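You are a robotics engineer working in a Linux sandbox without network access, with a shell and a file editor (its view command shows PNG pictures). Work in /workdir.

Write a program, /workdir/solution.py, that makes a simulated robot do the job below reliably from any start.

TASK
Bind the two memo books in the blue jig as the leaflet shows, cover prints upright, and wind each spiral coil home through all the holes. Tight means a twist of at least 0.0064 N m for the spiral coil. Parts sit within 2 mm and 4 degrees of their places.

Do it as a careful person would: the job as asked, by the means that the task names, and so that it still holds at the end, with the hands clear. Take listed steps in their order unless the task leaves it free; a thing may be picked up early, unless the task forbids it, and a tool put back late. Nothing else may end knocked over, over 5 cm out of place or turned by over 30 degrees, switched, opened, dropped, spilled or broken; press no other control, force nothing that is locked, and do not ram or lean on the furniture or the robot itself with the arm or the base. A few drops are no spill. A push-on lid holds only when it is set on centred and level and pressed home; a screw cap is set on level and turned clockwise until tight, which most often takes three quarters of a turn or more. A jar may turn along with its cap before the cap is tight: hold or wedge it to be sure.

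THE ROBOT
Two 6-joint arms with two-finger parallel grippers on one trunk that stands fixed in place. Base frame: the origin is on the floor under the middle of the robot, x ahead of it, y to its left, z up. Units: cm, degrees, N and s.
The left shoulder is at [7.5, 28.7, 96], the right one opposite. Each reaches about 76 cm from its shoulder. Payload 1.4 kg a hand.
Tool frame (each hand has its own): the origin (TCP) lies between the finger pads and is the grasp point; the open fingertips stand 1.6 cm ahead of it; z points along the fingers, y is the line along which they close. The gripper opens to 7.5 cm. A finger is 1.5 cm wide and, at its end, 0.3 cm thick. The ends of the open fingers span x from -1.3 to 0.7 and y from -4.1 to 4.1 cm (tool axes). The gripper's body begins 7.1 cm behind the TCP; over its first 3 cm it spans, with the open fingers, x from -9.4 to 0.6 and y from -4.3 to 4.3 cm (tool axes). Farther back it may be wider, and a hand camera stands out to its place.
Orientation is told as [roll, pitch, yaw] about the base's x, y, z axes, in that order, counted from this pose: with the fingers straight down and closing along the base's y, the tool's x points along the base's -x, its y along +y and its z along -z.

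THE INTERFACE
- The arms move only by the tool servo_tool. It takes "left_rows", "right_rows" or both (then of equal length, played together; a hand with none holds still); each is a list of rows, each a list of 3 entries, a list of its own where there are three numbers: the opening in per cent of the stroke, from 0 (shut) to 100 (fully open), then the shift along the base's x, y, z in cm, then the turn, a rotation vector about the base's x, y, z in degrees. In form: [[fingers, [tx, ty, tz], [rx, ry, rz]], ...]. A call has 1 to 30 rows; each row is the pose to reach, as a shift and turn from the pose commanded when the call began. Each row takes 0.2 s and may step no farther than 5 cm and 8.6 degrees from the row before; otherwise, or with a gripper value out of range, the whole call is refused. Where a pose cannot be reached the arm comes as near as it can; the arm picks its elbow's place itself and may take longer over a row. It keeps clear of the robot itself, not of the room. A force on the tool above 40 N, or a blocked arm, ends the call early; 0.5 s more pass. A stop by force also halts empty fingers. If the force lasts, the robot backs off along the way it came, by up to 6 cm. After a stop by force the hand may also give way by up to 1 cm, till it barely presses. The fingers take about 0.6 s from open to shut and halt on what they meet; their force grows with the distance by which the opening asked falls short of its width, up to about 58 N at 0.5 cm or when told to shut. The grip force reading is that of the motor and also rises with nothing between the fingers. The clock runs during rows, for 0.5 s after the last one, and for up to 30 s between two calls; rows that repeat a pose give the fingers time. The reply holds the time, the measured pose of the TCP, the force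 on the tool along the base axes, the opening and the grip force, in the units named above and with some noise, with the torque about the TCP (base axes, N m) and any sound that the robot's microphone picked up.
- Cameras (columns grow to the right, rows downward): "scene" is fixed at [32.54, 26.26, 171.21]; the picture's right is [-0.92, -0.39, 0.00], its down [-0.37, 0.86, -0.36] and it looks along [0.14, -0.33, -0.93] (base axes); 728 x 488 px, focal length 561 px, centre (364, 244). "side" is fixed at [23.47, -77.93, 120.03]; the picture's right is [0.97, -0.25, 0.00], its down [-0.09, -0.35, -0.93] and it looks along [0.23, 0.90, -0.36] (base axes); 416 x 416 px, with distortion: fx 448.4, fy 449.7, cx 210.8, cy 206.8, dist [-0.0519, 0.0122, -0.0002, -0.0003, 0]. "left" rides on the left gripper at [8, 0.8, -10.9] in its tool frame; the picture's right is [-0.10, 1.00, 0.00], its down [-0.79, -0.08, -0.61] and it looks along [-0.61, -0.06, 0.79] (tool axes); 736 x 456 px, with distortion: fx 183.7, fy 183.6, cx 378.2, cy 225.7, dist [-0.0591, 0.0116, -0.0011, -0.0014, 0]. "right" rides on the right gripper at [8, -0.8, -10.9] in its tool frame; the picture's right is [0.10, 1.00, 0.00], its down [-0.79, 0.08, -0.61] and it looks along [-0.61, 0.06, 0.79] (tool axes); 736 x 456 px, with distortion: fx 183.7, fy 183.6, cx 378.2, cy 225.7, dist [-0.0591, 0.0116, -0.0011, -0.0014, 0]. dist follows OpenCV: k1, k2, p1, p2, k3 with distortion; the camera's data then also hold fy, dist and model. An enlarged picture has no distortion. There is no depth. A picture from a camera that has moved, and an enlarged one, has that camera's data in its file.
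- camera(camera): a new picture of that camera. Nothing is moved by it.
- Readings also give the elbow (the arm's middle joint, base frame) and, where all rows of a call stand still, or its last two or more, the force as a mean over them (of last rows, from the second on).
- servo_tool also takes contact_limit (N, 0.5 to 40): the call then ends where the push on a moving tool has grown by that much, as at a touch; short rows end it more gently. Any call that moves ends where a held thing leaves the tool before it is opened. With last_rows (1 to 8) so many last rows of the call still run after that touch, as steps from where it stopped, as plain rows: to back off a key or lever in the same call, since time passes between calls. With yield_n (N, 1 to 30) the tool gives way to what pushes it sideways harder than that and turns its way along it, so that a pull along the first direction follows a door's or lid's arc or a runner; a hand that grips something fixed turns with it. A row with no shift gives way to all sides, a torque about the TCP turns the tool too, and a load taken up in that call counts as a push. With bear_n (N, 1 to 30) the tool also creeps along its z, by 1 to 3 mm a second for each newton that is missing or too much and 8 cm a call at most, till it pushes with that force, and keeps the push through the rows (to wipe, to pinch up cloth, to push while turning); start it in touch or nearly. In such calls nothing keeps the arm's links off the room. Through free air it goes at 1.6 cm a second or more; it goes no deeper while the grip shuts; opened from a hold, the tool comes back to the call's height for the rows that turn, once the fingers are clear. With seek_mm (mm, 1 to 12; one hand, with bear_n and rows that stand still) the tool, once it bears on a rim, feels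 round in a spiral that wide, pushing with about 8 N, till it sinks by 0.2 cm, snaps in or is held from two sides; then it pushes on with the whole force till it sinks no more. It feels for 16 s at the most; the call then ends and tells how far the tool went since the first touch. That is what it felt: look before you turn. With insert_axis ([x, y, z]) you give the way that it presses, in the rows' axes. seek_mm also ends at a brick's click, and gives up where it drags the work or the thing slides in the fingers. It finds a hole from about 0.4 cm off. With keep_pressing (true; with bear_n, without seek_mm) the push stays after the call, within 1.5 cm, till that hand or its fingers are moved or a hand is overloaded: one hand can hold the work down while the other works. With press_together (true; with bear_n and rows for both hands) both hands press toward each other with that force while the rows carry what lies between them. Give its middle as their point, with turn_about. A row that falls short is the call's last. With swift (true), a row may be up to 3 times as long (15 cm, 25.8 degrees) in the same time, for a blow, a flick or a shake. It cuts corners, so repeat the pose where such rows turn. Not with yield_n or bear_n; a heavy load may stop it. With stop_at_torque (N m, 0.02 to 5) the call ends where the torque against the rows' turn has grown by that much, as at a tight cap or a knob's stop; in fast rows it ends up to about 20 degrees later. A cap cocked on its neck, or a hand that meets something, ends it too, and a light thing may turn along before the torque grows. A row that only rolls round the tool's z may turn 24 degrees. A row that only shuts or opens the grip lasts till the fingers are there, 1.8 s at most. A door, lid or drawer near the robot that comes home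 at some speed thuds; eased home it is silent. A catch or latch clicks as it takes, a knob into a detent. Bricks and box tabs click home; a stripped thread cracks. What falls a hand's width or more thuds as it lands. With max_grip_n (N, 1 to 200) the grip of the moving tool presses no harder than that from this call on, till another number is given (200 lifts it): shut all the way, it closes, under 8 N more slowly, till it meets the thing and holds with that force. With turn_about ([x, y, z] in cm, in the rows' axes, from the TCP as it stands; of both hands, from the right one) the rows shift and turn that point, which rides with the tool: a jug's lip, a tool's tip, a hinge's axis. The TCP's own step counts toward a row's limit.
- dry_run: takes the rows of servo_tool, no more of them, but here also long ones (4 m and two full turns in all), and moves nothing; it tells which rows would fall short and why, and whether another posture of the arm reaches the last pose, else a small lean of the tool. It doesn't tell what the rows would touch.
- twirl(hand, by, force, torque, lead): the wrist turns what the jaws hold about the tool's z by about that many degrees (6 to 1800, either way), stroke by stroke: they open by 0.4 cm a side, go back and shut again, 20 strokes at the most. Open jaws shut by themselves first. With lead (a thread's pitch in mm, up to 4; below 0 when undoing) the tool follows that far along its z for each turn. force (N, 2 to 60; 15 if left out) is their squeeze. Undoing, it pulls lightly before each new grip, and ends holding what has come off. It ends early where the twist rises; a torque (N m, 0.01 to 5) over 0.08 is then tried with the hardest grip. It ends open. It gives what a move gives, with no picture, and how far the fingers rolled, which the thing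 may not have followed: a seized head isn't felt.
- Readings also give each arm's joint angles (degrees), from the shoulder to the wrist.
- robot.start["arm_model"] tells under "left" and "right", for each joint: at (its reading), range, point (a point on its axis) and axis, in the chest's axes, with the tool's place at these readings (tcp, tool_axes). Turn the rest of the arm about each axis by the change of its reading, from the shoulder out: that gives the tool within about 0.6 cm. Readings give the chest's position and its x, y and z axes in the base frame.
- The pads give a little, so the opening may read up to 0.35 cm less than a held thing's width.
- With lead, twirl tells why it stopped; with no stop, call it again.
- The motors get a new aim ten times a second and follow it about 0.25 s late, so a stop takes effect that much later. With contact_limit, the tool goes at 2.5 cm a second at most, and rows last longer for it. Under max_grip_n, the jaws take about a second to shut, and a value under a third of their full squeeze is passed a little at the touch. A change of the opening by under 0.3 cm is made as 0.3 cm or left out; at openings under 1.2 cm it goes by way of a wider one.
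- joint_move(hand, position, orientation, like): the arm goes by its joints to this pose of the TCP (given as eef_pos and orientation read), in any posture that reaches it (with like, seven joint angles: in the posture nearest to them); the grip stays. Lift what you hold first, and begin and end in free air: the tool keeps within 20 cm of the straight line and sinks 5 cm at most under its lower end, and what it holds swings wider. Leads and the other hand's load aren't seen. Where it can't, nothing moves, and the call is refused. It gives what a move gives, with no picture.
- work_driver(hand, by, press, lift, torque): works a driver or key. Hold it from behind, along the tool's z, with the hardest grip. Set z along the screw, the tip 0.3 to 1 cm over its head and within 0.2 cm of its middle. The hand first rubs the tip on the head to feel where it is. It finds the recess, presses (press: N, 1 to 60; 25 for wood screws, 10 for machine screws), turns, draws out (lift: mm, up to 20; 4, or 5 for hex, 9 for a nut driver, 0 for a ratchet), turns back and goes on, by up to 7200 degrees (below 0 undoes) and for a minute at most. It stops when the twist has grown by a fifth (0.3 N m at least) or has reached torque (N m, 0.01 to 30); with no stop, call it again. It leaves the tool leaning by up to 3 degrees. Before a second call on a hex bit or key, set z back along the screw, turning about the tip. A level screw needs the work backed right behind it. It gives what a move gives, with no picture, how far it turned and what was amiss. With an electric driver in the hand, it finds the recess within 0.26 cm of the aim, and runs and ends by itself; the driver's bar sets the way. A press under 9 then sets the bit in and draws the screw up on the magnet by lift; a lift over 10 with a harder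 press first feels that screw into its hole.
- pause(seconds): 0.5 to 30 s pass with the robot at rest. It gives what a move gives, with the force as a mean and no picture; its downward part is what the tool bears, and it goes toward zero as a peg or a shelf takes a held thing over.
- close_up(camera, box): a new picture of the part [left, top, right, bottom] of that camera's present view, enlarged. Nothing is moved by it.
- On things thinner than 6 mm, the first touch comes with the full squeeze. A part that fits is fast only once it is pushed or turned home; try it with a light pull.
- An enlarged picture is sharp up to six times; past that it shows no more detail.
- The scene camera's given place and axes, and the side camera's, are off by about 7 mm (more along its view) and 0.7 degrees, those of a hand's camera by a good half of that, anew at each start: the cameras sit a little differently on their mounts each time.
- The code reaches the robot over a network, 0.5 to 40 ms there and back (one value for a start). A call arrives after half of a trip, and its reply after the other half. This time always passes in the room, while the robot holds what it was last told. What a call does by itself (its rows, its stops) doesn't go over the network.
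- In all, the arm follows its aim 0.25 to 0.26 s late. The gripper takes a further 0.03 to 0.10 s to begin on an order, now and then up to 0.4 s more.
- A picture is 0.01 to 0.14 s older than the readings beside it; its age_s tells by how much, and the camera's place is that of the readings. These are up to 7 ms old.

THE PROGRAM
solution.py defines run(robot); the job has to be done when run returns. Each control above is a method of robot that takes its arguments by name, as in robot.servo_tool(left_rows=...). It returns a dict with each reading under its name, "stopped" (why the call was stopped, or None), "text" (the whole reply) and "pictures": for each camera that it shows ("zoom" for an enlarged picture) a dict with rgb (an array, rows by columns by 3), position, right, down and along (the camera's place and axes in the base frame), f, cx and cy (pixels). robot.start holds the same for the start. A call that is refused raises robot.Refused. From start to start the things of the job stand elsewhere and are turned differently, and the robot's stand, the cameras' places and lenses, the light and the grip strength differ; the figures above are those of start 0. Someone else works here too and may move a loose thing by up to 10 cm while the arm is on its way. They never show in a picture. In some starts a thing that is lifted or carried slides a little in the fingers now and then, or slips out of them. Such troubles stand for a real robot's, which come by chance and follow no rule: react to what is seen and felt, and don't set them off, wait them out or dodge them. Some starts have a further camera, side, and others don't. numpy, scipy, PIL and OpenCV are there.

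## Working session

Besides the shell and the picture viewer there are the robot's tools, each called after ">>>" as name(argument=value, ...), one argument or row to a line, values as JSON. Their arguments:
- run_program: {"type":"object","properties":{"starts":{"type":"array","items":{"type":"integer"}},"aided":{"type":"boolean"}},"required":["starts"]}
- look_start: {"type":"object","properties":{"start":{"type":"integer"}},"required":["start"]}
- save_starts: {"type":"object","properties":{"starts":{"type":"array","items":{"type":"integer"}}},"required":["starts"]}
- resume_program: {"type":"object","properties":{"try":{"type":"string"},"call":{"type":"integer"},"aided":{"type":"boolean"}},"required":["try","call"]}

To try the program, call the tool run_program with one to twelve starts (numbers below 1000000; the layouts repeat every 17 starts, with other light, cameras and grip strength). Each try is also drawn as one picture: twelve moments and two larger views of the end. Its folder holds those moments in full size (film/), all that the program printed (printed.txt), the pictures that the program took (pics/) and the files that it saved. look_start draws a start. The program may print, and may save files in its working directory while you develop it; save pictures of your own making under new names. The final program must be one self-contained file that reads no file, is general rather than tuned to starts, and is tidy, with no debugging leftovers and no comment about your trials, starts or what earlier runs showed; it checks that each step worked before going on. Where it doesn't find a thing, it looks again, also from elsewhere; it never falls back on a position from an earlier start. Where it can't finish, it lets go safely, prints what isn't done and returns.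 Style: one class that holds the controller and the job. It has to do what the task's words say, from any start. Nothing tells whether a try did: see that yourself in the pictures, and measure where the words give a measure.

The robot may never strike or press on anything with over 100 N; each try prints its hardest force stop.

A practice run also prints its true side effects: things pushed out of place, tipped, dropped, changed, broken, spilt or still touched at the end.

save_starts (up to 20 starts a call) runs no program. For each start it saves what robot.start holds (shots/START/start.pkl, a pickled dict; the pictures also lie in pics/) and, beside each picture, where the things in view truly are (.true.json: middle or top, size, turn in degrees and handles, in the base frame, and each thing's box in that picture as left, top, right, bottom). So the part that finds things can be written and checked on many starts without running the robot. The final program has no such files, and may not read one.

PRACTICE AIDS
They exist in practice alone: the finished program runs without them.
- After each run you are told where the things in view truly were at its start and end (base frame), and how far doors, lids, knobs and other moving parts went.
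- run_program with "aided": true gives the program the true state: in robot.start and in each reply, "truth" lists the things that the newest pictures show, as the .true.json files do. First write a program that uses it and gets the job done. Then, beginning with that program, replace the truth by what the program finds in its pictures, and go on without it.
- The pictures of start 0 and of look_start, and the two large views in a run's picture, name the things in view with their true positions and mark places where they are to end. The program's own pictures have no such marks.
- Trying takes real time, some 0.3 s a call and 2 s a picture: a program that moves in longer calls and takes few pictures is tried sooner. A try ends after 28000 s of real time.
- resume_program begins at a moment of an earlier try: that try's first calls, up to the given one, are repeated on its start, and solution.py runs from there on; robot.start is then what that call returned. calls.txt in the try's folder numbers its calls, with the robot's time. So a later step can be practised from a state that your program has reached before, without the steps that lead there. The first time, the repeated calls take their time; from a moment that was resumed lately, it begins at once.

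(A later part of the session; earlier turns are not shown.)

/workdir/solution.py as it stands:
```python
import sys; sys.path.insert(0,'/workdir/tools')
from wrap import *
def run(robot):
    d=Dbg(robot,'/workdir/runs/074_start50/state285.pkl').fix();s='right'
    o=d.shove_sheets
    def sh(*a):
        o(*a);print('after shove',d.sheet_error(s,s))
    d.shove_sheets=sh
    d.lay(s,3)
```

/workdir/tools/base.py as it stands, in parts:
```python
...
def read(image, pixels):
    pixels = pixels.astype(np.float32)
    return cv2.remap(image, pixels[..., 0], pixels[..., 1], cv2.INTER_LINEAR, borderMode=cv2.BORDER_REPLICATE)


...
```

```bash
cd /workdir/tools; sed -n 420,760p bind.py
```

```text
    def stand_by(self, side):
        """Wait out of the other hand's way, with a view of the jig."""
        point = self.waiting_place(side)
        target = carry(self.where("jig"), (0, -2 * OUTWARD[side], 4)) if "jig" in self.things else point + (20, 0, -28)
        self.travel(side, viewpoint(point, target))

    def make_way(self, side):
        """Wait well aside, so that the other hand can reach across."""
        x, y, z = self.waiting_place(side)
        self.travel(side, pose((min(x, 34), OUTWARD[side] * max(22, OUTWARD[side] * y), z), leaning(-10 * OUTWARD[side], 25)))

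    # ------------------------------------------------------------ finding things

    def find(self, name, sides, body, xs, ys, yaws):
        """Search a part of the table for a thing, from one place after another."""
        middle = np.array([np.mean(xs), np.mean(ys), TABLE_TOP])
        for forth, aside, up in ((-2, 0, 0), (3, -5, -4), (-2, 6, 4), (6, 3, 0)):
            for side in sides:
                point = self.waiting_place(side) + (forth, aside * OUTWARD[side], up)
                hardship = self.hardship(side, None)
                options = [(inward / 50, viewpoint(point, middle, heading=-inward * OUTWARD[side])) for inward in (0, 20, 40, 60)]
                place = cheapest(options, lambda T: hardship([T]))[1]
                if self.angles(side, place, self.arms[side].chain.at)[1] > 1:
                    continue
                self.travel(side, place)
                view = self.picture(side)
                if "jig" in self.things:
                    self.spot(view, "jig")
                found = self.discover(view, name, body, xs, ys, yaws)
                self.stand_by(side)
                if found:
                    return self.doubted.discard(name)
        raise RuntimeError("the %s isn't to be found" % name)

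    def find_rack(self, side):
        x, y, _ = self.where("jig")[:3, 3]
        ys = y + np.sort(np.array([4, 40]) * OUTWARD[side])
        self.find(side + " rack", [side], rack(side, self.laid[side]), (x - 31, x + 6), ys, np.arange(-63, 64, 9))

    def find_board(self):
        x, y, _ = self.where("jig")[:3, 3]
        self.find("peg board", SIDES, peg_board(), (x - 31, x - 3), (y - 22, y + 22), np.arange(-63, 64, 9))

    def survey(self):
        """Find the jig, and learn from it and from the fingers how the arms and cameras truly stand."""
        for side in sorted(SIDES, key=lambda side: OUTWARD[side] * self.tool(side)[1, 3]):
            self.stand_by(side)
            self.picture(side)
            self.look_at_fingers(side)
        self.find("jig", SIDES, jig(), (35, 75), (-20, 30), (-6, 0, 6))
        for side in SIDES:
            out = OUTWARD[side]
            self.spot(self.picture(side), "jig")
            self.travel(side, pose(self.where("jig")[:3, 3] + (-9, 9 * out, 20), turn(-Y * 20) @ leaning(-90 * out, 30)))
            self.look(side, "jig", border=5)
            self.grip(side, 2.4)
            self.look_at_fingers(side)
            self.find_rack(side)
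        self.find_board()

    def confirm(self, side, name, *more, **options):
        """Measure a loose thing that a hand has come to; it has to be where it was."""
        if not self.look(side, name, *more, least=0.45, **options):
            self.doubted.add(name)
            raise RuntimeError("the %s isn't as it was" % name)

    def check_load(self, side, watcher, **options):
        """Make sure that a hand still holds its load, and measure how that now lies in the fingers."""
        load = side + " load"
        self.loosen(load, self.things[load].slides)
        for _ in range(3):
            if self.now[side + "_opening"] < self.things[load].width:
                break
            view = self.picture(watcher, carry(self.where(load), self.things[load].body.corners), 4)
            self.spot(view, "jig")
            if self.spot(view, load, least=0.5):
                return
            self.loosen(load, self.things[load].slides)
        raise RuntimeError("the %s hand's load isn't to be seen" % side)

    # ------------------------------------------------------------ the sheets

    def plan_sheet(self, side, layer):
        """The grasp (in the sheet's axes) and the tilt over the jig that suit both the rack and the jig."""
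        out, sheet = OUTWARD[side], self.where(side + " rack") @ slot(layer)
        near_rack = self.hardship(side, 2.4, [side + " rack", OTHER[side] + " hand"])
        near_jig = self.hardship(side, 2.4, ["jig", side + " sheet", OTHER[side] + " hand"])

        def grasp(lean, along, height, slant=0):
            return pose((0, along * out, height), turn(-Y * slant) @ leaning(-90 * out, lean))

        def at_rack(lean, along, height, slant):
            return near_rack([sheet @ grasp(lean, along, up, slant) for up in (height, 9, 12)])

        def at_jig(lean, along, height, tilt):
            T = self.seat(side, layer) @ pose(axes=turn(Y * (tilt - LEAN))) @ grasp(lean, along, height)
            return near_jig([T, shifted(T, (1.5, 0, 4)), shifted(T, (3.5, 0, 1.5))])

        def both_places(*hold):
            found[hold] = (cheapest([(slant ** 2 / 15, *hold, slant) for slant in (0, 3, 5, 7)], at_rack),
                           cheapest([(abs(tilt + 14) / 8, *hold, tilt) for tilt in (-14, -10, -18, -22, -26)], at_jig))
            return found[hold][0][0] + found[hold][1][0]

        found = {}
        cost, *hold = cheapest([(abs(lean - 28) / 25 + abs(along - 1) / 5 + (height - 5) / 1.5, lean, along, height)
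                                for lean in (45, 36, 28, 20, 10, 0, -12) for along in (-3, -1, 1, 3) for height in (5, 6.5)], both_places)
        slant, tilt = (option[-1] for option in found[tuple(hold)])
        self.note("plan", side, layer, cost, hold, slant, tilt)
        return grasp(*hold, slant), tilt

    def fetch_sheet(self, side, layer):
        name = side + " rack"
        if name in self.doubted:
            self.find_rack(side)
        grasp, tilt = self.plan_sheet(side, layer)
        self.grip(side, 2.4)

        def goal(height=grasp[2, 3]):
            return shifted(self.where(name) @ slot(layer) @ grasp, (height - grasp[2, 3]) * Z)

        self.travel(side, goal(12))
        self.loosen(name, [0.2, 0.2, 0, 0, 0, 1])
        self.confirm(side, name)
        self.line(side, goal(10.2), step=0.5)
        self.confirm(side, name)
        self.home_in(side, goal(9.9), within=0.4, tries=3)
        self.line(side, goal(8.6), step=0.4)
        self.note("astride", gap(goal(8.6), self.tool(side)))
        if abs(gap(goal(8.6), self.tool(side))[1]) > 0.9:
            raise RuntimeError("the %s hand isn't astride its sheet" % side)
        self.line(side, goal(), step=0.5)
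        self.home_in(side, goal(), within=0.2, tries=3)
        held = inverse(self.tool(side)) @ self.where(name) @ slot(layer)
        self.mark("closing", side)
        width = self.grip(side, 0, 25)
        self.note("width", width, "held", gap(inverse(grasp), held))
        least = THICK[layer] - 0.175
        if not least < width < THICK[layer] + 0.15:
            self.doubted.add(name)
            raise RuntimeError("the %s hand has missed its sheet" % side)
        normal, along = Y * np.sign(held[1, 0]), unit(held[:3, 1] * (1, 0, 1))
        held = pose(held[:3, 3] * (1, 0, 1), np.c_[normal, along, np.cross(normal, along)])
        self.expect(side + " load", solid([sheet_part(side, layer)], 0.09), held, [0.05, 0.15, 0.15, 1, 0.7, 0.7], side,
                    width=least, slides=[0.02, 0.6, 0.6, 5, 0.2, 0.2], source=(name, slot(layer)), tilt=tilt, touching=False)
        self.things[name].body = rack(side, layer + 1)
        self.line(side, shifted(self.tool(side), 5.5 * Z), step=0.6)
        self.mark("lifted", side)

    def mark(self, *a):
        pass

    def fingertip(self, side, layer, axes, offset, front, along, up):
        """The tool's pose with the fingers' ends, offset toward the jig's back, at a point before a sheet's seat."""
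        point = carry(self.seat(side, layer), (-front, along, up))
        return pose(point - axes @ (Y * OUTWARD[side] * offset + 1.6 * Z), axes)

    def set_sheet(self, side, layer):
        """Lower the held sheet into the trough, leaning forward, and tip it back against the others."""
        load, thick = side + " load", THICK[layer]
        tilt = self.things[load].tilt

        def goal(front, up, along=0.0):
            """The tool's pose with the sheet's rear lower edge so far from its seat."""
            edge = self.seat(side, layer) @ pose((thick / 2 - front, along, up), turn(Y * (tilt - LEAN))) @ pose(-X * thick / 2)
            return edge @ inverse(self.where(load)) @ self.tool(side)

        slant = np.radians(LEAN - tilt)
        free = 1.24 - sum(THICK[:layer]) - thick / np.cos(slant)
        floor = max(thick * np.sin(slant), 0.64 - free / np.tan(slant))
        self.travel(side, goal(2.5, 6.3))
        self.look(side, "jig")
        self.loosen(load, [0, 0.5, 1, 0, 0, 0])
        self.check_load(side, OTHER[side])
        def along_when_down():
            """How far the sheet is along from its seat, and whether it has come down."""
            self.look(side, "jig", load)
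            self.check_load(side, OTHER[side])
            miss = gap(self.seat(side, layer), self.where(load))
            self.note("down", miss, "floor", floor, "along", along)
            self.mark("try", side)
            return miss[1], miss[2] < floor + 0.6 and abs(miss[3]) < 3.5

        along = 0.05
        for left in (3, 2, 1, 0):
            self.line(side, goal(0.7, 3.6, along))
            self.check_load(side, OTHER[side])
            self.look(side, "jig", load)
            self.mark("over", side)
            self.home_in(side, goal(0.35, 3.3, along), point=(inverse(self.tool(side)) @ self.where(load))[:3, 3])
            self.line(side, goal(0, 2.8, along), goal(-0.15, 1.6, along), goal(-0.15, floor + 0.1, along), step=0.3)
            off, down = along_when_down()
            along = np.clip(along - 0.7 * (off - 0.05), -0.4, 0.45)
            if down and 0.13 < off < 0.45:
                self.line(side, goal(-0.1, floor + 0.1, -0.5), step=0.2)
                off, down = along_when_down()
            if down and -0.25 < off < 0.12 + 0.06 * (4 - left):
                break
            self.line(side, shifted(self.tool(side), 3.5 * Z))
            if not left:
                raise RuntimeError("a sheet doesn't go down between the stops of the %s trough" % side)
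        self.line(side, goal(-0.15, floor - 0.15, off - 0.1 * (off > 0)), step=0.3)
        self.mark("down", side)
        axes = self.tool(side)[:3, :3]
        along = (inverse(self.seat(side, layer)) @ self.tool(side) @ pose(1.6 * Z))[1, 3]
        self.grip(side, 1.25)
        del self.things[load]
        self.laid[side] = layer + 1
        arc = [(thick / 2 + r * np.sin(a), r * np.cos(a))
               for a, r in zip(np.linspace(slant, np.arcsin((1.4 - thick) / 6.7), 4)[1:], (6.2, 6.5, 6.7))]
        self.line(side, *[self.fingertip(side, layer, axes, -0.62, front, along, up)
                          for front, up in arc + [(0.9 - thick / 2, 7.8), (1.5, 9.3)]], step=0.5)
        self.mark("laid", side)

    def press_sheet(self, side, layer):
        """Press a sheet flat against the back wall with the shut fingers."""
        hardship, face = self.hardship(side, 0, ["jig", side + " sheet", OTHER[side] + " hand"]), THICK[layer] / 2 - 0.3

        def at(front, up, tilt, lean, along):
            axes = turn(-Y * tilt) @ leaning(-90 * OUTWARD[side], lean)
            return self.fingertip(side, layer, axes, 0.3, front, along * OUTWARD[side], up)

        cost, *slant = cheapest([(abs(tilt - 14) / 12 + abs(lean - 28) / 25 + abs(along) / 3, tilt, lean, along)
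                                 for tilt in (8, 14, 22, 30, 38) for lean in (5, 16, 28, 38) for along in (-1.5, 0, 1.5)],
                                lambda *slant: hardship([at(2.2, 9, *slant), at(1.1, 3.4, *slant), at(face, 2.9, *slant)]))
        self.note("plan press", cost, slant)
        self.grip(side, 0, 25)
        self.travel(side, at(2.2, 9, *slant))
        self.look(side, "jig")
        self.line(side, at(1.1, 3.4, *slant), step=1)
        self.line(side, at(face, 3.2, *slant), at(face, 2.9, *slant), step=0.3)
        self.line(side, at(1.3, 3.4, *slant), at(2.2, 9.5, *slant), step=1)
        self.mark("pressed", side)

    def touch_up(self, book, spot, options, moves):
        """Lead a spot of the shut fingers through points (along, up) of a book's upper front edge.

        The options are (cost, hand, tool axes)."""
        layer = self.laid[book] - 1
        moves = [np.add(moves[0], (0, 2.3)), *moves, np.add(moves[-1], (0, 2.3))]

        def path(axes):
            points = carry(self.seat(book, layer), [(-THICK[layer] / 2, along, 7.6 + up) for along, up in moves])
            return [pose(point - axes @ spot, axes) for point in points]

        hardship = {side: self.hardship(side, 0, ["jig", "left sheet", "right sheet", OTHER[side] + " hand"]) for side in SIDES}
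        cost, side, axes = cheapest(options, lambda side, axes: hardship[side](path(axes), 1.2))
        self.note("touch", cost, side, np.array(moves).ravel())
        self.make_way(OTHER[side])
        self.grip(side, 0, 25)
        self.travel(side, path(axes)[0])
        self.look(side, "jig")
        self.home_in(side, shifted(path(axes)[0], -0.5 * Z), spot)
        self.line(side, *path(axes)[1:], step=0.3)
        self.stand_by(side)
        self.stand_by(OTHER[side])

    def shove_sheets(self, book, way, start, end, up=0):
        """Push a book's sheets along the trough, by their upper corner."""
        options = [(lean / 20 + abs(heading) / 20, side, leaning(heading, lean))
                   for side in SIDES for lean in (15, 25, 35, 45) for heading in (0, -20 * OUTWARD[side])]
        self.touch_up(book, (-0.3, 0.4 * way, 0.7), options, [(start, up), (end, up), (end - 0.7 * way, up)])

    def tap_sheet(self, book, along, up):
        """Push a book's front sheet down, with the flank of the fingers across its upper edge."""
        options = [((56 - lean) / 10 + abs(heading) / 40, side, leaning(heading, lean))
                   for side in SIDES for lean in (44, 50, 56) for heading in (-30, -15, 0, 15, 30)]
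        self.touch_up(book, (-1.15, 0, 1.05), options, [(along, up + 0.3), (along, -0.5), (along, 0.5)])

    def sheet_error(self, side, book):
        """How far the front sheet of a book is from its seat: along the trough, and upward at its two ends."""
        name, layer = book + " sheet", self.laid[book] - 1
        seat = inverse(self.where("jig")) @ self.seat(book, layer) @ pose((-0.04, -0.03, 0.04), turn(Y * 0.6))
        view = self.picture(side, carry(self.trough(book), box((-2, 1), (-2, 15), (-2, 10))), 1)
        self.spot(view, "jig")
        self.expect(name, solid([sheet_part(book, layer)], 0.06), seat, [0.06, 0.5, 0.4, 3, 0.7, 0.3], "jig")
        if not self.spot(view, name, least=0.5):
            return None
        ends = carry(inverse(self.where("jig") @ seat) @ self.where(name), [(0, -6.35, 0), (0, 6.35, 0)])
        return ends[:, 1].mean(), *ends[:, 2]

    def lay(self, side, layer):
        """Bring a sheet from its rack to its seat."""
        def seated(error, limit):
            return error and -0.22 < error[0] < limit + 0.04 and -0.3 < min(error[1:]) and max(error[1:]) < limit

        if self.laid[side] == layer:
            if side + " load" not in self.things:
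                self.fetch_sheet(side, layer)
            self.set_sheet(side, layer)
        self.press_sheet(side, layer)
        for limit in (0.2, 0.22, 0.24, 0.26):
            self.stand_by(side)
            error = self.sheet_error(side, side)
            self.note("error", side, layer, np.array(error or 9.))
            if not seated(error, limit):
                self.watch(side, carry(self.seat(side, layer), 4 * Z), 36)
                error = self.sheet_error(side, side) or error or self.sheet_error(OTHER[side], side)
                self.note("error", side, layer, np.array(error or 9.))
            if seated(error, limit):
                return
            if error is None:
                break
            along, low, high = error
            if low > 1.2 or along < -0.15:
                corner = along - 6.35 + 0.6 * (low - high)
                self.shove_sheets(side, 1, corner - 0.55, corner + 1.3, max(0, low))
            elif along > 0.15:
                corner = along + 6.35 + 0.6 * (low - high)
                self.shove_sheets(side, -1, corner + 0.55, min(5.9, corner - 0.8), max(0, high))
            if limit < max(low, high) < 1.2:
                self.tap_sheet(side, 3 * np.clip((high - low) / max(low, high), -1, 1), max(low, high))
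            self.press_sheet(side, layer)
        raise RuntimeError("a sheet of the %s book isn't in its seat" % side)

    # ------------------------------------------------------------ the coils

    def plan_coil(self, book, peg):
        """The hand, its grasp on the coil and its heading over the book that suit both the peg and the book."""
        foot, mouth = self.where("peg board") @ pose((0, peg, 1.2)), self.where(book + " sheet") @ pose(MOUTH)
        others = [y for y in self.pegged if y != peg]
        self.pegged, both = others, self.pegged
        hardship = {side: self.hardship(side, 3.6, [OTHER[side] + " hand"]) for side in SIDES}
        self.pegged = both

        def grasp(lean, height, heading):
            return pose(height * Z, leaning(heading, lean)) @ pose(-0.3 * Z)

        def at_peg(side, lean, height, heading):
            T = pose(foot[:3, 3]) @ grasp(lean, height, heading)
            return hardship[side]([T, T @ pose(-4 * Z), shifted(T, 5 * Z)], 1.3)

        def at_book(side, lean, height, heading):
            return hardship[side]([mouth @ pose(up * Z) @ grasp(lean, height, heading) for up in (-0.3, 3)], 1.2)

        def both_places(*hold):
            headings = [(abs(heading) / 90, *hold, heading) for heading in range(-90, 91, 15)]
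            found[hold] = cheapest(headings, at_peg), cheapest([(2 * c, *rest) for c, *rest in headings], at_book)
            return found[hold][0][0] + found[hold][1][0]

        found = {}
```

```bash
cd /workdir/tools; sed -n 760,1070p bind.py; cat build.py; cat dev_solution.py; cat wrap.py
```

```text
        found = {}
        cost, *hold = cheapest([((side != book) / 2 + (lean - 40) / 25 + (height - 3.2) / 2, side, lean, height)
                                for side in SIDES for lean in (40, 50, 60, 68) for height in (3.2, 4.4, 6)], both_places)
        pick, enter = (option[-1] for option in found[tuple(hold)])
        self.note("plan coil", cost, hold, pick, enter)
        return hold[0], inverse(foot) @ pose(foot[:3, 3]) @ grasp(*hold[1:], pick), enter

    def find_ends(self, view, name, low, high):
        """Find where a coil begins on its screw line, between two heights."""
        heights, count = np.arange(low, high + WIRE_LENGTH, PITCH / 40), round(WIRE_LENGTH / PITCH * 40)
        C = inverse(self.camera(view.side))
        others = [(body, C @ at, 0.08) for body, at in self.scenery([name])]
        evidence = wire_evidence(view, C @ self.where(name), heights, others)
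        score = np.convolve(evidence, np.ones(count), "valid")
        best = np.flatnonzero(score > score.max() - 1)
        self.note_ends(view, C @ self.where(name), heights, others, evidence, heights[best], score.max())
        self.things[name].body = coil(np.clip(self.things[name].body.foot, *heights[best[[0, -1]]] - 0.08))
        return self.things[name].body.foot

    def sight_coil(self, side, watcher):
        """Measure the coil in a hand, which may have slid down in the fingers; gives where it begins."""
        load = side + " load"
        view = self.picture(watcher, carry(self.foot(load), box((-1, 1), (-1, 1), (-4, 10))), 1)
        self.spot(view, load)
        return self.find_ends(view, load, self.things[load].body.foot - 4, self.things[load].body.foot + 0.5)

    def foot(self, name):
        return self.where(name) @ pose(self.things[name].body.foot * Z)

    def fetch_coil(self, book):
        if "peg board" in self.doubted:
            self.find_board()
        peg = max(self.pegged, key=lambda y: OUTWARD[book] * self.where("peg board")[1, 1] * y)
        side, grasp, heading = self.plan_coil(book, peg)
        foot = pose((0, peg, 1.2))

        def goal():
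            return pose(self.foot("coil")[:3, 3], self.where("peg board")[:3, :3]) @ grasp

        self.make_way(OTHER[side])
        self.grip(side, 3.6)
        self.travel(side, shifted(self.where("peg board") @ foot @ grasp @ pose(-4.5 * Z), 3 * Z))
        self.loosen("peg board", [0.5, 0.5, 0, 0, 0, 2])
        self.confirm(side, "peg board")
        self.expect("coil", coil(), foot, [0.12, 0.12, 0.3, 1, 1, 0.01], "peg board")
        self.confirm(side, "peg board", "coil", border=1.5)
        self.things["coil"].body = body = coil(0.2 - self.x[self.slots["coil"]][2])
        self.line(side, goal() @ pose(-3 * Z))
        self.confirm(side, "peg board", "coil", border=1.5)
        self.line(side, goal(), step=0.5)
        self.look(side, "coil", border=1.5)
        self.home_in(side, goal())
        held = inverse(self.tool(side)) @ self.where("coil")
        del self.things["coil"]
        width = self.grip(side, 0, 20)
        self.note("width", width, "foot", body.foot)
        if abs(width - 1.72) > 0.25:
            self.doubted.add("peg board")
            raise RuntimeError("the %s hand has missed its coil" % side)
        self.pegged.remove(peg)
        self.expect(side + " load", body, held, [0.15, 0.15, 0.1, 1.5, 1.5, 0.01], side,
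                    width=1.3, slides=[0.1, 0.1, 0.1, 1, 1, 0], source=("peg board", foot), heading=heading, touching=False)
        self.line(side, shifted(self.tool(side), 5 * Z), step=0.5)
        slid = body.foot - self.sight_coil(side, side)
        self.note("slid", slid)
        if slid > 0.7:
            self.line(side, shifted(self.tool(side), slid * Z), step=0.5)
        self.mark("picked", side)

    def watch(self, side, target, aside=72):
        """Put a hand where its camera sees a point of the jig from the hand's own side."""
        hardship = self.hardship(side, None)

        def place(angle, away, up):
            return viewpoint(target + turn(Z * OUTWARD[side] * -angle) @ (-away * X) + up * Z, target, 22)

        cost, *best = cheapest([(abs(angle - aside) / 30 + (away - 12) / 8 + (up - 8) / 8, angle, away, up) for angle in (72, 60, 48, 36)
                                for away in (12, 16, 21) for up in (8, 12, 17)], lambda *a: hardship([place(*a)], 4))
        self.note("watch", cost, best)
        self.travel(side, place(*best))

    def mouth(self, book):
        return self.where(book + " sheet") @ pose(MOUTH)

    def enter_coil(self, book, side):
        """Rake the held coil over the book's edge until it has caught in the top hole."""
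        load, cover = side + " load", book + " sheet"

        def held():
            return inverse(self.tool(side)) @ self.foot(load)

        def tip():
            return (inverse(self.mouth(book)) @ self.foot(load))[:3, 3]

        def over(*point):
            spin = self.things[load].heading - np.degrees(np.arctan2(held()[2, 1], held()[2, 0]))
            return self.mouth(book) @ pose(point, turn(Z * spin)) @ inverse(held())

        def rake(depth):
            """Draw the tip to and fro along the edge, a little farther back each time, until it sinks."""
            self.line(side, over(-0.35, -0.3, 0.5), step=0.3)
            self.home_in(side, over(-0.35, -0.3, 0.4), point=held()[:3, 3], tries=2)
            self.line(side, over(-0.35, -0.3, depth), step=0.15)
            ends, highest = {-1: -0.55, 1: 0.55}, -np.inf
            self.probe(side, book, depth, tip())
            for k, x in enumerate(np.arange(-0.35, 0.45, 0.06)):
                way = (-1) ** k
                self.drive(side, self.trace(side, [over(x, y, depth) for y in np.linspace(ends[-way], ends[way], 11)[1:]])[0])
                self.probe(side, book, ends[way], tip())
                ends[way] = way * np.clip(way * ends[way] + 0.7 * (0.28 - way * tip()[1]), 0.3, 1.1)
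                if way < 0:
                    if tip()[2] < max(depth + 0.1, highest - 0.13):
                        break
                    highest = max(highest, tip()[2])

        def lift():
            x, y, up = tip()
            for _ in range(3):
                if tip()[2] < max(up + 0.75, 0.4):
                    self.line(side, over(x, y, max(up + 0.9, 0.55, tip()[2] + 0.3)), step=0.2)

        def cover_lifted(slid=0.6):
            near = self.picture(side, carry(self.mouth(book), box((-1, 1), (-4, 1), (-3, 3 + tip()[2]))), 0.3)
            starts = np.linspace((-0.1, 2.5, 6), (-0.1, 5, 6), 15)
            edge = 6 + reach_of_colour(near, inverse(self.camera(side)) @ self.where(cover), starts, Z)
            self.note("edge", edge, tip())
            if edge - 7.6 > max(0.3, tip()[2] - 0.2) and self.things[load].touching:
                return True
            self.spot(near, cover), self.spot(near, load)
            self.find_ends(near, load, self.things[load].body.foot - slid, self.things[load].body.foot + slid)
            far = self.picture(OTHER[side], carry(self.mouth(book), box((-1, 1), (-5, 1), (-3, 3))), 0.5)
            self.spot(far, cover), self.spot(far, load)
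            return False

        if not self.things[load].touching:
            self.make_way(OTHER[side])
            self.travel(side, over(0, 0, 3.8))
            self.watch(OTHER[side], self.mouth(book)[:3, 3])
            self.look(OTHER[side], "jig", cover)
            self.check_load(side, OTHER[side])
            for each in SIDES:
                self.look(each, cover, load)
            self.sight_coil(side, side)
            self.line(side, over(0, 0, 1.8), step=0.5)
            cover_lifted(1.6)
            self.line(side, over(-0.2, -0.25, 0.8), step=0.5)
            cover_lifted()
            self.mark("hover", side)
        depth = -0.3
        for _ in range(4):
            if not self.things[load].touching:
                self.things[load].touching = True
                rake(depth)
                depth = max(-0.6, depth - (0.2 if tip()[2] < depth + 0.1 else 0.04))
            sunk = tip()
            lift()
            self.loosen(load, [0.05, 0.05, 0.05, 0.5, 0.5, 0])
            if cover_lifted():
                self.line(side, over(*sunk), over(*sunk - 0.25 * Z), step=0.2)
                body = self.things[load].body
                place = pose(MOUTH) @ pose((-0.33 - body.foot) * Z, (inverse(self.mouth(book)) @ self.where(load))[:3, :3])
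                self.things.pop(load)
                self.expect(book + " coil", body, place, [0.1, 0.1, 0.3, 1, 1, 0.01], cover)
                self.grip(side, 4)
                self.line(side, self.tool(side) @ pose(-3.5 * Z))
                self.mark("caught", side)
                return
            self.things[load].touching = False
        raise RuntimeError("the coil doesn't catch in the %s book" % book)

    def wind_coil(self, book):
        """Roll the coil down with one finger, then twist it tight."""
        name, cover = book + " coil", book + " sheet"

        def finger(lean, heading, along, off, up):
            """The tool's pose by the lowest corner of its left finger, which is so far off the coil's left side."""
            corner = pose(axes=turn(Z * heading)) @ pose((along, 0.88 + off, up), leaning(0, lean))
            return self.mouth(book) @ corner @ pose((-0.49, -2, -1.6))

        def penalty(side, *slant):
            return hardship[side]([finger(*slant, *at) for at in ((-3, 0.6, 3), (0, 0, 1.4), (3, 0, 0.8))]
                                  + [finger(slant[0], slant[1] + swing, 1.5, 1.1, 0.9) for swing in (-15, 15)], 1.2)

        def depth():
            """How far the coil's tip is down from the top of the book."""
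            view = self.picture(side, carry(self.mouth(book), box((-1, 1), (-5, 1), (-8, 10))), 0.5)
            self.loosen(cover, [0.03, 0.05, 0.03, 0.1, 0.3, 0.1])
            self.spot(view, "jig"), self.spot(view, cover), self.spot(view, name)
            top = (inverse(self.where(name)) @ self.mouth(book))[2, 3]
            return top - self.find_ends(view, name, top - 8, top + 1)

        def twist():
            """Turn the coil in a grip so light that the fingers slide once it is tight."""
            astride = finger(slant[0], slant[1] + 15, 1.5, 1.12, 0.9)
            self.line(side, astride)
            self.look(side, cover, name, border=0.5)
            self.home_in(side, finger(slant[0], slant[1] + 15, 1.5, 1.12, 0.9), tries=3)
            if abs(self.grip(side, 0, 3) - 1.72) > 0.25:
                raise RuntimeError("the %s hand has missed the coil in the book" % side)
            hold = inverse(self.mouth(book)) @ self.tool(side)
            self.line(side, *[self.mouth(book) @ pose(-Z * swing / 200, turn(-Z * swing)) @ hold for swing in (10, 20, 30)], step=0.5)
            self.probe2(side, book, 0)
            self.grip(side, 4)

        def stroke(count, press):
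            rub = [(0, 0.5, 1.45), (0, -press, 1.4), (2.9, -press, 0.7), (2.9, 0.6, 0.8), (-0.3, 0.6, 1.55)]
            self.line(side, *[finger(*slant, *at) for at in rub * count], step=0.4)

        hardship = {side: self.hardship(side, 4, [cover, name, OTHER[side] + " hand"]) for side in SIDES}
        cost, side, *slant = cheapest([((side != book) / 2 + (lean - 60) / 10 + abs(heading - 34) / 30, side, lean, heading)
                                       for side in SIDES for lean in (60, 66, 72) for heading in range(2, 43, 8)], penalty)
        self.note("plan wind", cost, side, slant)
        self.make_way(OTHER[side])
        self.grip(side, 4)
        self.travel(side, finger(*slant, -3, 0.6, 3))
        self.look(side, "jig", cover)
        self.line(side, finger(*slant, -0.3, 0.6, 1.55))
        down, press = depth(), 0.55
        while down < HOME - 0.25:
            self.probe2(side, book, down)
            if press > 1.35:
                raise RuntimeError("the coil of the %s book doesn't turn" % book)
            count, before = int(np.clip((HOME + 0.4 - down) / 0.35, 1, 4)), down
            stroke(count, press)
            down = depth()
            press += 0.15 * (down < before + 0.2 * count)
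        stroke(2, press)
        self.mark("wound", side)
        twist()
        twist()
        self.line(side, finger(*slant, -0.3, 0.6, 1.55))
        down = depth()
        self.probe2(side, book, down)
        self.line(side, finger(*slant, -3, 0.6, 3))
        self.mark("tight", side)
        if down < HOME - 0.25:
            raise RuntimeError("the coil of the %s book isn't home" % book)

    def bind(self, book):
        """Bring a coil from its peg into a book, and wind it home."""
        if book + " coil" not in self.things:
            if not self.loaded():
                self.fetch_coil(book)
            self.enter_coil(book, self.loaded()[0])
        self.wind_coil(book)
        for side in SIDES:
            self.stand_by(side)

    # ------------------------------------------------------------ the job

    def loaded(self):
        return [side for side in SIDES if side + " load" in self.things]

    def withdraw(self):
        """After a setback, take the hands away from the work and see what they still hold."""
        self.things.pop("coil", None)
        for side in SIDES:
            load = self.things.get(side + " load")
            if load and self.grip(side, 0, 25) < load.width:
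                self.doubted.add(load.source[0])
                self.pegged += [load.source[1][1, 3]] if load.body.wire else []
                del self.things[side + " load"]
            elif load and load.touching:
                return
            if side not in self.loaded():
                self.grip(side, max(2.4, self.now[side + "_opening"]))
            if self.tool(side)[2, 3] < TABLE_TOP + 20:
                self.line(side, shifted(self.tool(side), 5 * Z) @ pose(-2 * Z * (side not in self.loaded())))
            self.stand_by(side)

    def let_go(self, side):
        """Set a load back where it came from, unless it rests on its book, and open the hand."""
        load = self.things[side + " load"]
        name, place = load.source
        if not load.touching:
            place = place @ pose(-load.body.foot * Z if load.body.wire else 0 * Z)
            goal = self.where(name) @ place @ inverse(self.where(side + " load")) @ self.tool(side)
            self.travel(side, shifted(goal, 4.5 * Z))
            self.home_in(side, shifted(goal, 4 * Z))
            self.line(side, goal, step=0.4)
        self.grip(side, 3.6 if load.body.wire else 2.4)
        del self.things[side + " load"]

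    def persist(self, step, *arguments):
        for left in (3, 2, 1, 0):
            try:
                return step(*arguments)
            except (RuntimeError, self.robot.Refused) as trouble:
                self.note("TROUBLE", trouble)
                if not left:
                    raise
                self.withdraw()

    def work(self):
        steps = [("finding the jig and the parts", self.survey)]
        steps += [("laying the %s of the %s book" % (name, side), self.lay, side, layer)
                  for layer, name in enumerate(SHEET_NAMES) for side in SIDES]
        steps += [("binding the %s book" % book, self.bind, book) for book in SIDES]
        try:
            while steps:
                self.mark("step", steps[0][0])
                self.persist(*steps[0][1:])
                steps.pop(0)
            print("Both books are bound.")
        except (RuntimeError, self.robot.Refused) as trouble:
            print("Stopped: %s. Not done: %s." % (trouble, "; ".join(step[0] for step in steps)))
            for step, *arguments in [(self.withdraw,), *[(self.let_go, side) for side in self.loaded()], (self.withdraw,)]:
                try:
                    step(*arguments)
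                except (RuntimeError, KeyError, self.robot.Refused) as trouble:
                    print("Clearing the hands was cut short: %s." % trouble)
import ast,re,sys
base=open('/workdir/tools/base.py').read();src=open('/workdir/tools/bind.py').read().replace('from base import *\n','')
HOOKS={'note','mark','note_fit','note_ends','probe','probe2'}
drop=set()
for n in ast.walk(ast.parse(src)):
    if isinstance(n,ast.FunctionDef) and n.name in HOOKS:drop|=set(range(n.lineno,n.end_lineno+2))
    if isinstance(n,ast.Expr) and isinstance(n.value,ast.Call) and getattr(n.value.func,'attr','') in HOOKS:drop|=set(range(n.lineno,n.end_lineno+1))
    if isinstance(n,ast.Assign) and getattr(n.targets[0],'attr','')=='search':drop.add(n.lineno)
src='\n'.join(l for k,l in enumerate(src.split('\n'),1) if k not in drop)
src=src.replace('except (RuntimeError, self.robot.Refused) as trouble:\n                if not left','except (RuntimeError, self.robot.Refused):\n                if not left')
head='''"""Bind two memo books in the blue jig: stack the sheets in its troughs, then wind a spiral coil into each.

The hands' cameras measure the jig, the parts and the arms' own errors by fitting edge models to
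their pictures; one Kalman filter holds all of it, and every move is worked out from that belief."""

'''
out=head+base+'\n\n# ---------------------------------------------------------------- the job\n'+src+'\n\ndef run(robot):\n    Binder(robot).work()\n'
ast.parse(out);open(sys.argv[1] if sys.argv[1:] else '/workdir/solution.py','w').write(out);print(out.count('\n'),'lines')
import sys; sys.path.insert(0,'/workdir/tools')
from wrap import *
def run(robot):
    d=Dbg(robot);d.cases=True;d.work()
import pickle, time, os
import bind
from bind import *
np.set_printoptions(precision=2,suppress=True,linewidth=220)
LOG=open('log.txt','w',buffering=1)
import builtins
def print(*a):builtins.print(*a,file=LOG)
KEEP=('arms','things','slots','x','cov','taken','laid','pegged','n','k')
class Dbg(Binder):
    n=0;k=0;cases=False;truthful=False;skew=0;J=None
    def __init__(s,robot,state=None):
        if state is None:super().__init__(robot)
        else:
            s.robot=robot;s.__dict__.update(pickle.load(open(state,'rb')));s.now.update(robot.start)
    def call(s,name,**a):
        s.n+=1;r=super().call(name,**a)
        if r.get('stopped') or any(w in r['text'] for w in('sound','hear','thud','click','crack','microph')):print('   call',s.n,name,'STOP',r.get('stopped'),r['text'][-200:])
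        for l in r['text'].split('\n'):
            if 'reach' in l or 'left the' in l or 'slip' in l:print('   call',s.n,name,'SHORT',l)
        return r
    def note(s,*a):
        if a[0]=='TROUBLE':builtins.print('call',s.n,*a)
        print('  ',*[np.round(v,2) if isinstance(v,(float,np.floating)) else v for v in a])
    def note_fit(s,view,body,T0,T,hiding,v,G,share,surprise,good):
        s.k+=1;im=((view.rgb/255.)**.75*255).astype('u1')
        if s.cases:pickle.dump(({**view.__dict__,'log':None,'soft':None,'rgb':cv2.imencode('.png',view.rgb)[1]},body,T0,T,hiding,s.search,next((n for n,t in s.things.items() if t.body is body),'other')),open(f'case{s.k:03d}.pkl','wb'))
        for TT,col in((T0,(255,255,0)),(T,(255,0,0) if good else (255,0,255))):
            for u,w in edge_points(view,body,TT,hiding,600 if TT is T else 150)[1]:cv2.circle(im,(int(round(u)),int(round(w))),1,col,-1)
        cv2.putText(im,str(s.k),(5,25),0,.9,(255,255,255),2)
        cv2.imwrite(f'fit{s.k:03d}.jpg',im[...,::-1])
        name=next((n for n,t in s.things.items() if t.body is body),'other')
        print(f'   fit{s.k} {view.side[0]} {name}',v,'sd',np.sqrt(np.diag(np.linalg.inv(G+np.eye(6)*.05))),f'share {share:.2f} surprise {surprise:.0f}','' if good else 'BAD')
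    def save(s):
        pickle.dump({k:v for k,v in s.__dict__.items() if k not in('robot','note_fit') and not callable(v)}|{'now':{k:v for k,v in s.now.items() if k!='pictures'}},open(f'state{s.n}.pkl','wb'))
    def mark(s,what,side):
        print(f'== {what} {side} call {s.n} t={s.now["time"]}');s.save()
        if what=='try' and 'truth' in s.now:print('      true',s.sheets(side))
    def sheets(s,side):
        J=np.r_[np.round((s.where('jig')[:2,3]-(2,-.5))/5)*5+(2,-.5),74];T=pose(J)@station(1 if side=='left' else 0)
        b=carry(inverse(s.trough(side))@s.where(side+' load'),(0,0,3.8))-[0,6.4,3.8]
        for t in s.now.get('truth',[]):
            c=carry(inverse(T),t['centre'])-[0,6.4,3.8]
            if t['name']==('back board','squared block','ruled block','front cover')[s.laid[side]] and abs(c[0])<5 and abs(c[1])<4:return c,'belief',b
    def peek(s,what,side,name='jig'):
        v=s.picture(OTHER[side],carry(s.trough(side),box((-2,1),(-1,15),(0,12))),1)
        cv2.imwrite(f'peek{s.n:03d}_{what}.jpg',v.rgb[...,::-1])
        J=s.where('jig')[:3,3]
        for t in s.now.get('truth',[]):
            if np.abs(np.array(t['centre'][:2])-s.trough(side)[:2,3]-[0,7]).max()<8:print('      truth',t['name'],t['centre'],t.get('yaw'),t.get('tilt'))
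    def snap(s,side,name,points,border=1.):
        v=s.picture(side,points,border);cv2.imwrite(name+'.png',v.rgb[...,::-1])
        pickle.dump((v,s.camera(side),s.tool(side),{n:s.where(n) for n in s.things},s.now.get('truth')),open(name+'.pkl','wb'));return v
    def truth(s,word='coil'):
        for t in s.now.get('truth',[]):
            if word in t['name']:print('      truth',{k:v for k,v in t.items() if k!='box'})
    def fix(s):
        for n,a in s.arms.items():
            a.stuck=getattr(a,'stuck',np.zeros(6))
            if not hasattr(a,'links'):a.read=None;a.links=s.motors(n)
        s.doubted=getattr(s,'doubted',set())
        for t in s.things.values():
            if not hasattr(t.body,'wire'):t.body.wire=0
        return s
    def tr(s,tag,side='left',pic=False):
        if pic:s.peek2(tag,side)
        y=s.trough(side)[1,3]+7;o=''
        for t in s.now.get('truth',[]):
            if abs(t['centre'][1]-y-(6 if 'coil' in t['name'] else 0))<4 and t['centre'][0]>s.trough(side)[0,3]-4 and t['name'] in('spiral coil','front cover','back board'):o+=f" {t['name'][:2]} {t['centre']} {t['yaw']} {t['tilt']}"
        print(tag,s.n,o,'| F',s.now[side+'_ft_force'],'w',s.now[side+'_opening'],s.now[side+'_gripper_force'])
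    def peek2(s,tag,side):
        v=s.picture(OTHER[side],carry(s.trough(side),box((-2,1),(8,15),(0,17))),1)
        cv2.imwrite(f'peek{s.n:03d}_{tag}.jpg',v.rgb[...,::-1])
    def rel(s,side='left',J=None):
        if 'truth' not in s.now:return ''
        J=np.r_[np.round((s.where('jig')[:2,3]-(2,-.5))/5)*5+(2,-.5),74] if s.J is None else s.J
        """true coil bottom in the true trough frame (assuming it leans as the trough)"""
        T=pose(J)@station(1 if side=='left' else 0);o=''
        for t in s.now.get('truth',[]):
            c=carry(inverse(T),t['centre'])
            if t['name']=='spiral coil' and abs(c[1]-12.75)<4 and abs(c[0])<4:o+=f"coil {c-4.9*Z} yaw {t['yaw']} tilt {t['tilt']}"
        for t in s.now.get('truth',[]):
            c=carry(inverse(T),t['centre'])
            if t['name'] in('back board','front cover') and abs(c[1]-6.4)<4 and abs(c[0])<4:o+=f" | {t['name'][0]} {c-[0,6.35,3.8]} {t['tilt']}"
        return o
    def tr(s,tag,side='left',hand='left',pic=True):
        if pic:s.peek2(tag,side,hand)
        b=gap(s.trough(side),s.where(hand+' load')) if hand+' load' in s.things else ''
        print(f'{tag:8s}',s.n,s.rel(side),'\n        belief',b,'F',s.now[hand+'_ft_force'],'w',s.now[hand+'_opening'])
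    def peek2(s,tag,side,hand='left'):
        v=s.picture(OTHER[hand],carry(s.trough(side),box((-2,1),(10,15),(4,12))),1)
        cv2.imwrite(f'peek{s.n:03d}_{tag}.jpg',v.rgb[...,::-1])
    def at(s,up,az,x=-.62,y=12.8,side='left',hand='left'):
        C=inverse(s.tool(hand))@s.where(hand+' load');f=C[:3,:3].T@Z;az0=np.degrees(np.arctan2(f[1],f[0]))
        return s.trough(side)@pose((x,y,7.6+up),turn(Z*(az-az0)))@inverse(C)
    def tip(s,hand='left'):return (inverse(s.tool(hand))@s.where(hand+' load'))[:3,3]
    def true(s,name,side='left',hand='left',pic=True):
        if pic:s.picture(hand,carry(s.trough(side),box((-2,1),(0,15),(0,12))),1)
        T=pose(s.J)@station(1 if side=='left' else 0)
        for t in s.now.get('truth',[]):
            c=carry(inverse(T),t['centre'])
            if t['name']==name and abs(c[0])<4 and abs(c[1]-(12.75 if 'coil' in name else 6.4))<4:
                return np.r_[c-([0,0,4.9] if 'coil' in name else [0,6.35,3.8]),t['yaw'],t['tilt']]
        return np.zeros(5)*np.nan
    offsets=[(0,0),(-.12,0),(0,.12),(.12,0),(0,-.12),(0,0),(-.12,.12),(.12,.12),(.12,-.12),(-.12,-.12),(-.24,0),(.24,0),(0,.24),(0,-.24)]
    def probe(s,side,book,aimed,tip):
        if s.truthful:s.call('camera',camera=OTHER[side])
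        print('   rake',s.n,aimed,tip,s.rel(book))
    def probe2(s,side,book,down):
        if 'truth' in s.now and down==0:s.picture(side,carry(s.trough(book),box((-2,1),(10,15),(4,12))),1)
        print('   wind',s.n,'down %.2f'%down,s.rel(book))
    def note_ends(s,view,place,heights,others,evidence,best,score):
        s.k+=1;pickle.dump((view,place,heights,others,s.now.get('truth')),open(f'ends{s.k:03d}.pkl','wb'));im=((view.rgb/255.)**.75*255).astype('u1')
        for p,k,h in zip(project(view,carry(place,helix(heights))),evidence,heights):
            if k:cv2.circle(im,tuple(np.round(p).clip(-9,999).astype(int).tolist()),1,(0,255,0) if k>0 else (255,0,0) if k<-.2 else (0,0,255),-1)
        cv2.imwrite(f'fit{s.k:03d}.jpg',im[...,::-1]);print(f'   ends{s.k}',best[[0,-1]],'score %.0f'%score)
```

```bash
cd /workdir/tools; export OMP_NUM_THREADS=1 OPENBLAS_NUM_THREADS=1; cp base.py base_v4.py; cp bind.py bind_v10.py; timeout 500 python3 fake.py 0,16 2>&1 | tail -20; python3 build.py; cat fake.py | head -60
```

```text
Traceback (most recent call last):
  File "/workdir/tools/fake.py", line 96, in <module>
    ks=[k for a in sys.argv[1:] for k in(range(int(a.split('-')[0]),int(a.split('-')[1])+1) if '-' in a else [int(a)])]
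                                                                                                              ~~~^^^
ValueError: invalid literal for int() with base 10: '0,16'
1493 lines
import sys,pickle,json,glob,time
sys.path.insert(0,'/workdir/tools')
import bind
from bind import *
np.set_printoptions(precision=2,suppress=True,linewidth=220)
JIGS=[(62,-.5),(52,4.5),(47,9.5),(52,9.5),(62,9.5),(52,-.5),(57,4.5),(47,9.5),(57,9.5),(57,4.5),(52,9.5),(52,4.5),(47,-.5),(52,14.5),(52,4.5),(62,-.5),(52,9.5)]
def layout(s):
    T={}
    for f in sorted(glob.glob(f'/workdir/shots/{s}/pics/*.true.json')):
        for t in json.load(open(f))['things']:T[(t['name'],tuple(t['centre']))]=t
    r=sorted([t for t in T.values() if t['name']=='sheet rack'],key=lambda t:-t['centre'][1]);b=[t for t in T.values() if t['name']=='peg board'][0]
    f=lambda t:(*t['centre'][:2],t['yaw']+90)
    return {'jig':(*JIGS[s],0),'left rack':f(r[0]),'right rack':f(r[1]),'peg board':f(b)}
def random_layout(k):
    r=np.random.default_rng(k);J=np.array(JIGS[r.integers(17)]);J=np.array([J[0],JIGS[r.integers(17)][1]])
    while 1:
        L={'jig':(*J,0),'left rack':(J[0]-r.uniform(4,19),J[1]+r.uniform(15,28),r.uniform(-37,37)),'right rack':(J[0]-r.uniform(4,19),J[1]-r.uniform(15,28),r.uniform(-37,37)),'peg board':(J[0]-r.uniform(8,21),J[1]+r.uniform(-8,9),r.uniform(-37,37))}
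        half={'jig':(4,16),'left rack':(6.9,6.4),'right rack':(6.9,6.4),'peg board':(2.5,7)}
        R={n:((v[0],v[1]),(2*half[n][0]+1.,2*half[n][1]+1.),v[2]) for n,v in L.items()};N=list(R)
        if not any(cv2.rotatedRectangleIntersection(R[a],R[b])[0] for i,a in enumerate(N) for b in N[:i]):return L
class Robot:
    class Refused(Exception):pass
    def __init__(s,k):s.start=pickle.load(open(f'/workdir/shots/{k%17}/start.pkl','rb'))
class Fake(Binder):
    verbose=False
    def __init__(s,k,L=None):
        s.q={};s.L=L or (layout(k%17) if k<1000 else random_layout(k));s.log=[];s.phase='';s.worst={};s.caught=False
        super().__init__(Robot(k))
        r=np.random.default_rng(k)
        for side in SIDES:
            if k>=17:s.x[s.slots[side].start:][:6]=r.normal(0,1,6)*[1.5,.7,.8,3,1.3,2.2]+[0,-1,.5,0,0,0]
    def motors(s,side):
        if side not in s.q:s.q[side]=super().motors(side)
        return s.q[side]
    def joints(s,side):return s.motors(side)
    def flag(s,what,v):
        import inspect
        where='/'.join(f.function for f in inspect.stack()[2:7] if f.function not in('persist','work','line','<module>','main','drive'))
        key=(s.phase,where,what);s.worst[key]=max(s.worst.get(key,0),v)
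    def drive(s,side,path,slack=False,**o):
        P=[s.tool(side,q=q) for q in path];pts=s.outline(side,slip=0)
        skip=[side+' rack','jig','left sheet','right sheet','left coil','right coil','coil'] if s.inline else []
        if s.inline and s.phase.startswith('bind'):skip=skip[1:]+['coils','peg board']
        r=s.room_left(pts,P,s.obstacles(side,skip))
        r=min(r,s.arm_room(side,path,s.obstacles(side)))
        if r<.7 and s.inline:s.flag('tight by',.7-r)
        step=np.abs(np.diff([s.q[side]]+list(path),axis=0)).max()
        if step>12:s.flag('jump',step)
        s.q[side]=np.array(path[-1])
    inline=False
    def line(s,side,*g,**o):
        s.inline=True;super().line(side,*g,**o);s.inline=False
        m=np.linalg.norm(gap(s.tool(side),g[-1])*[1,1,1,.26,.26,.26])
        if m>.15:s.flag('miss',m)
    def grip(s,side,opening,force=200):
        s.arms[side].opening=opening
        if opening==0 and force==20:opening=1.72
        elif opening==0 and force==3:opening=1.72
        elif opening==0:opening=THICK[min(3,s.laid[side])]-.05
        s.now[side+'_opening']=opening;return opening
```

```bash
cd /workdir/tools; export OMP_NUM_THREADS=1 OPENBLAS_NUM_THREADS=1; timeout 550 python3 fake.py 0 16 2>&1 | tail -20; python3 -c "import ast;ast.parse(open('/workdir/solution.py').read())"; grep -n "note\|mark(" /workdir/solution.py
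```

```text
0 [(62, 0, 0), (48, 20, 16), (45, -25, -8), (47, -4, 13)] Both books are bound. 16s
16 [(52, 10, 0), (39, 33, 30), (35, -13, -22), (33, 16, 34)] Both books are bound. 15s
540:    def expect(self, name, body, place, spread, holder=None, **notes):
541:        self.things[name] = Record(body=body, place=place, holder=holder, **notes)
```

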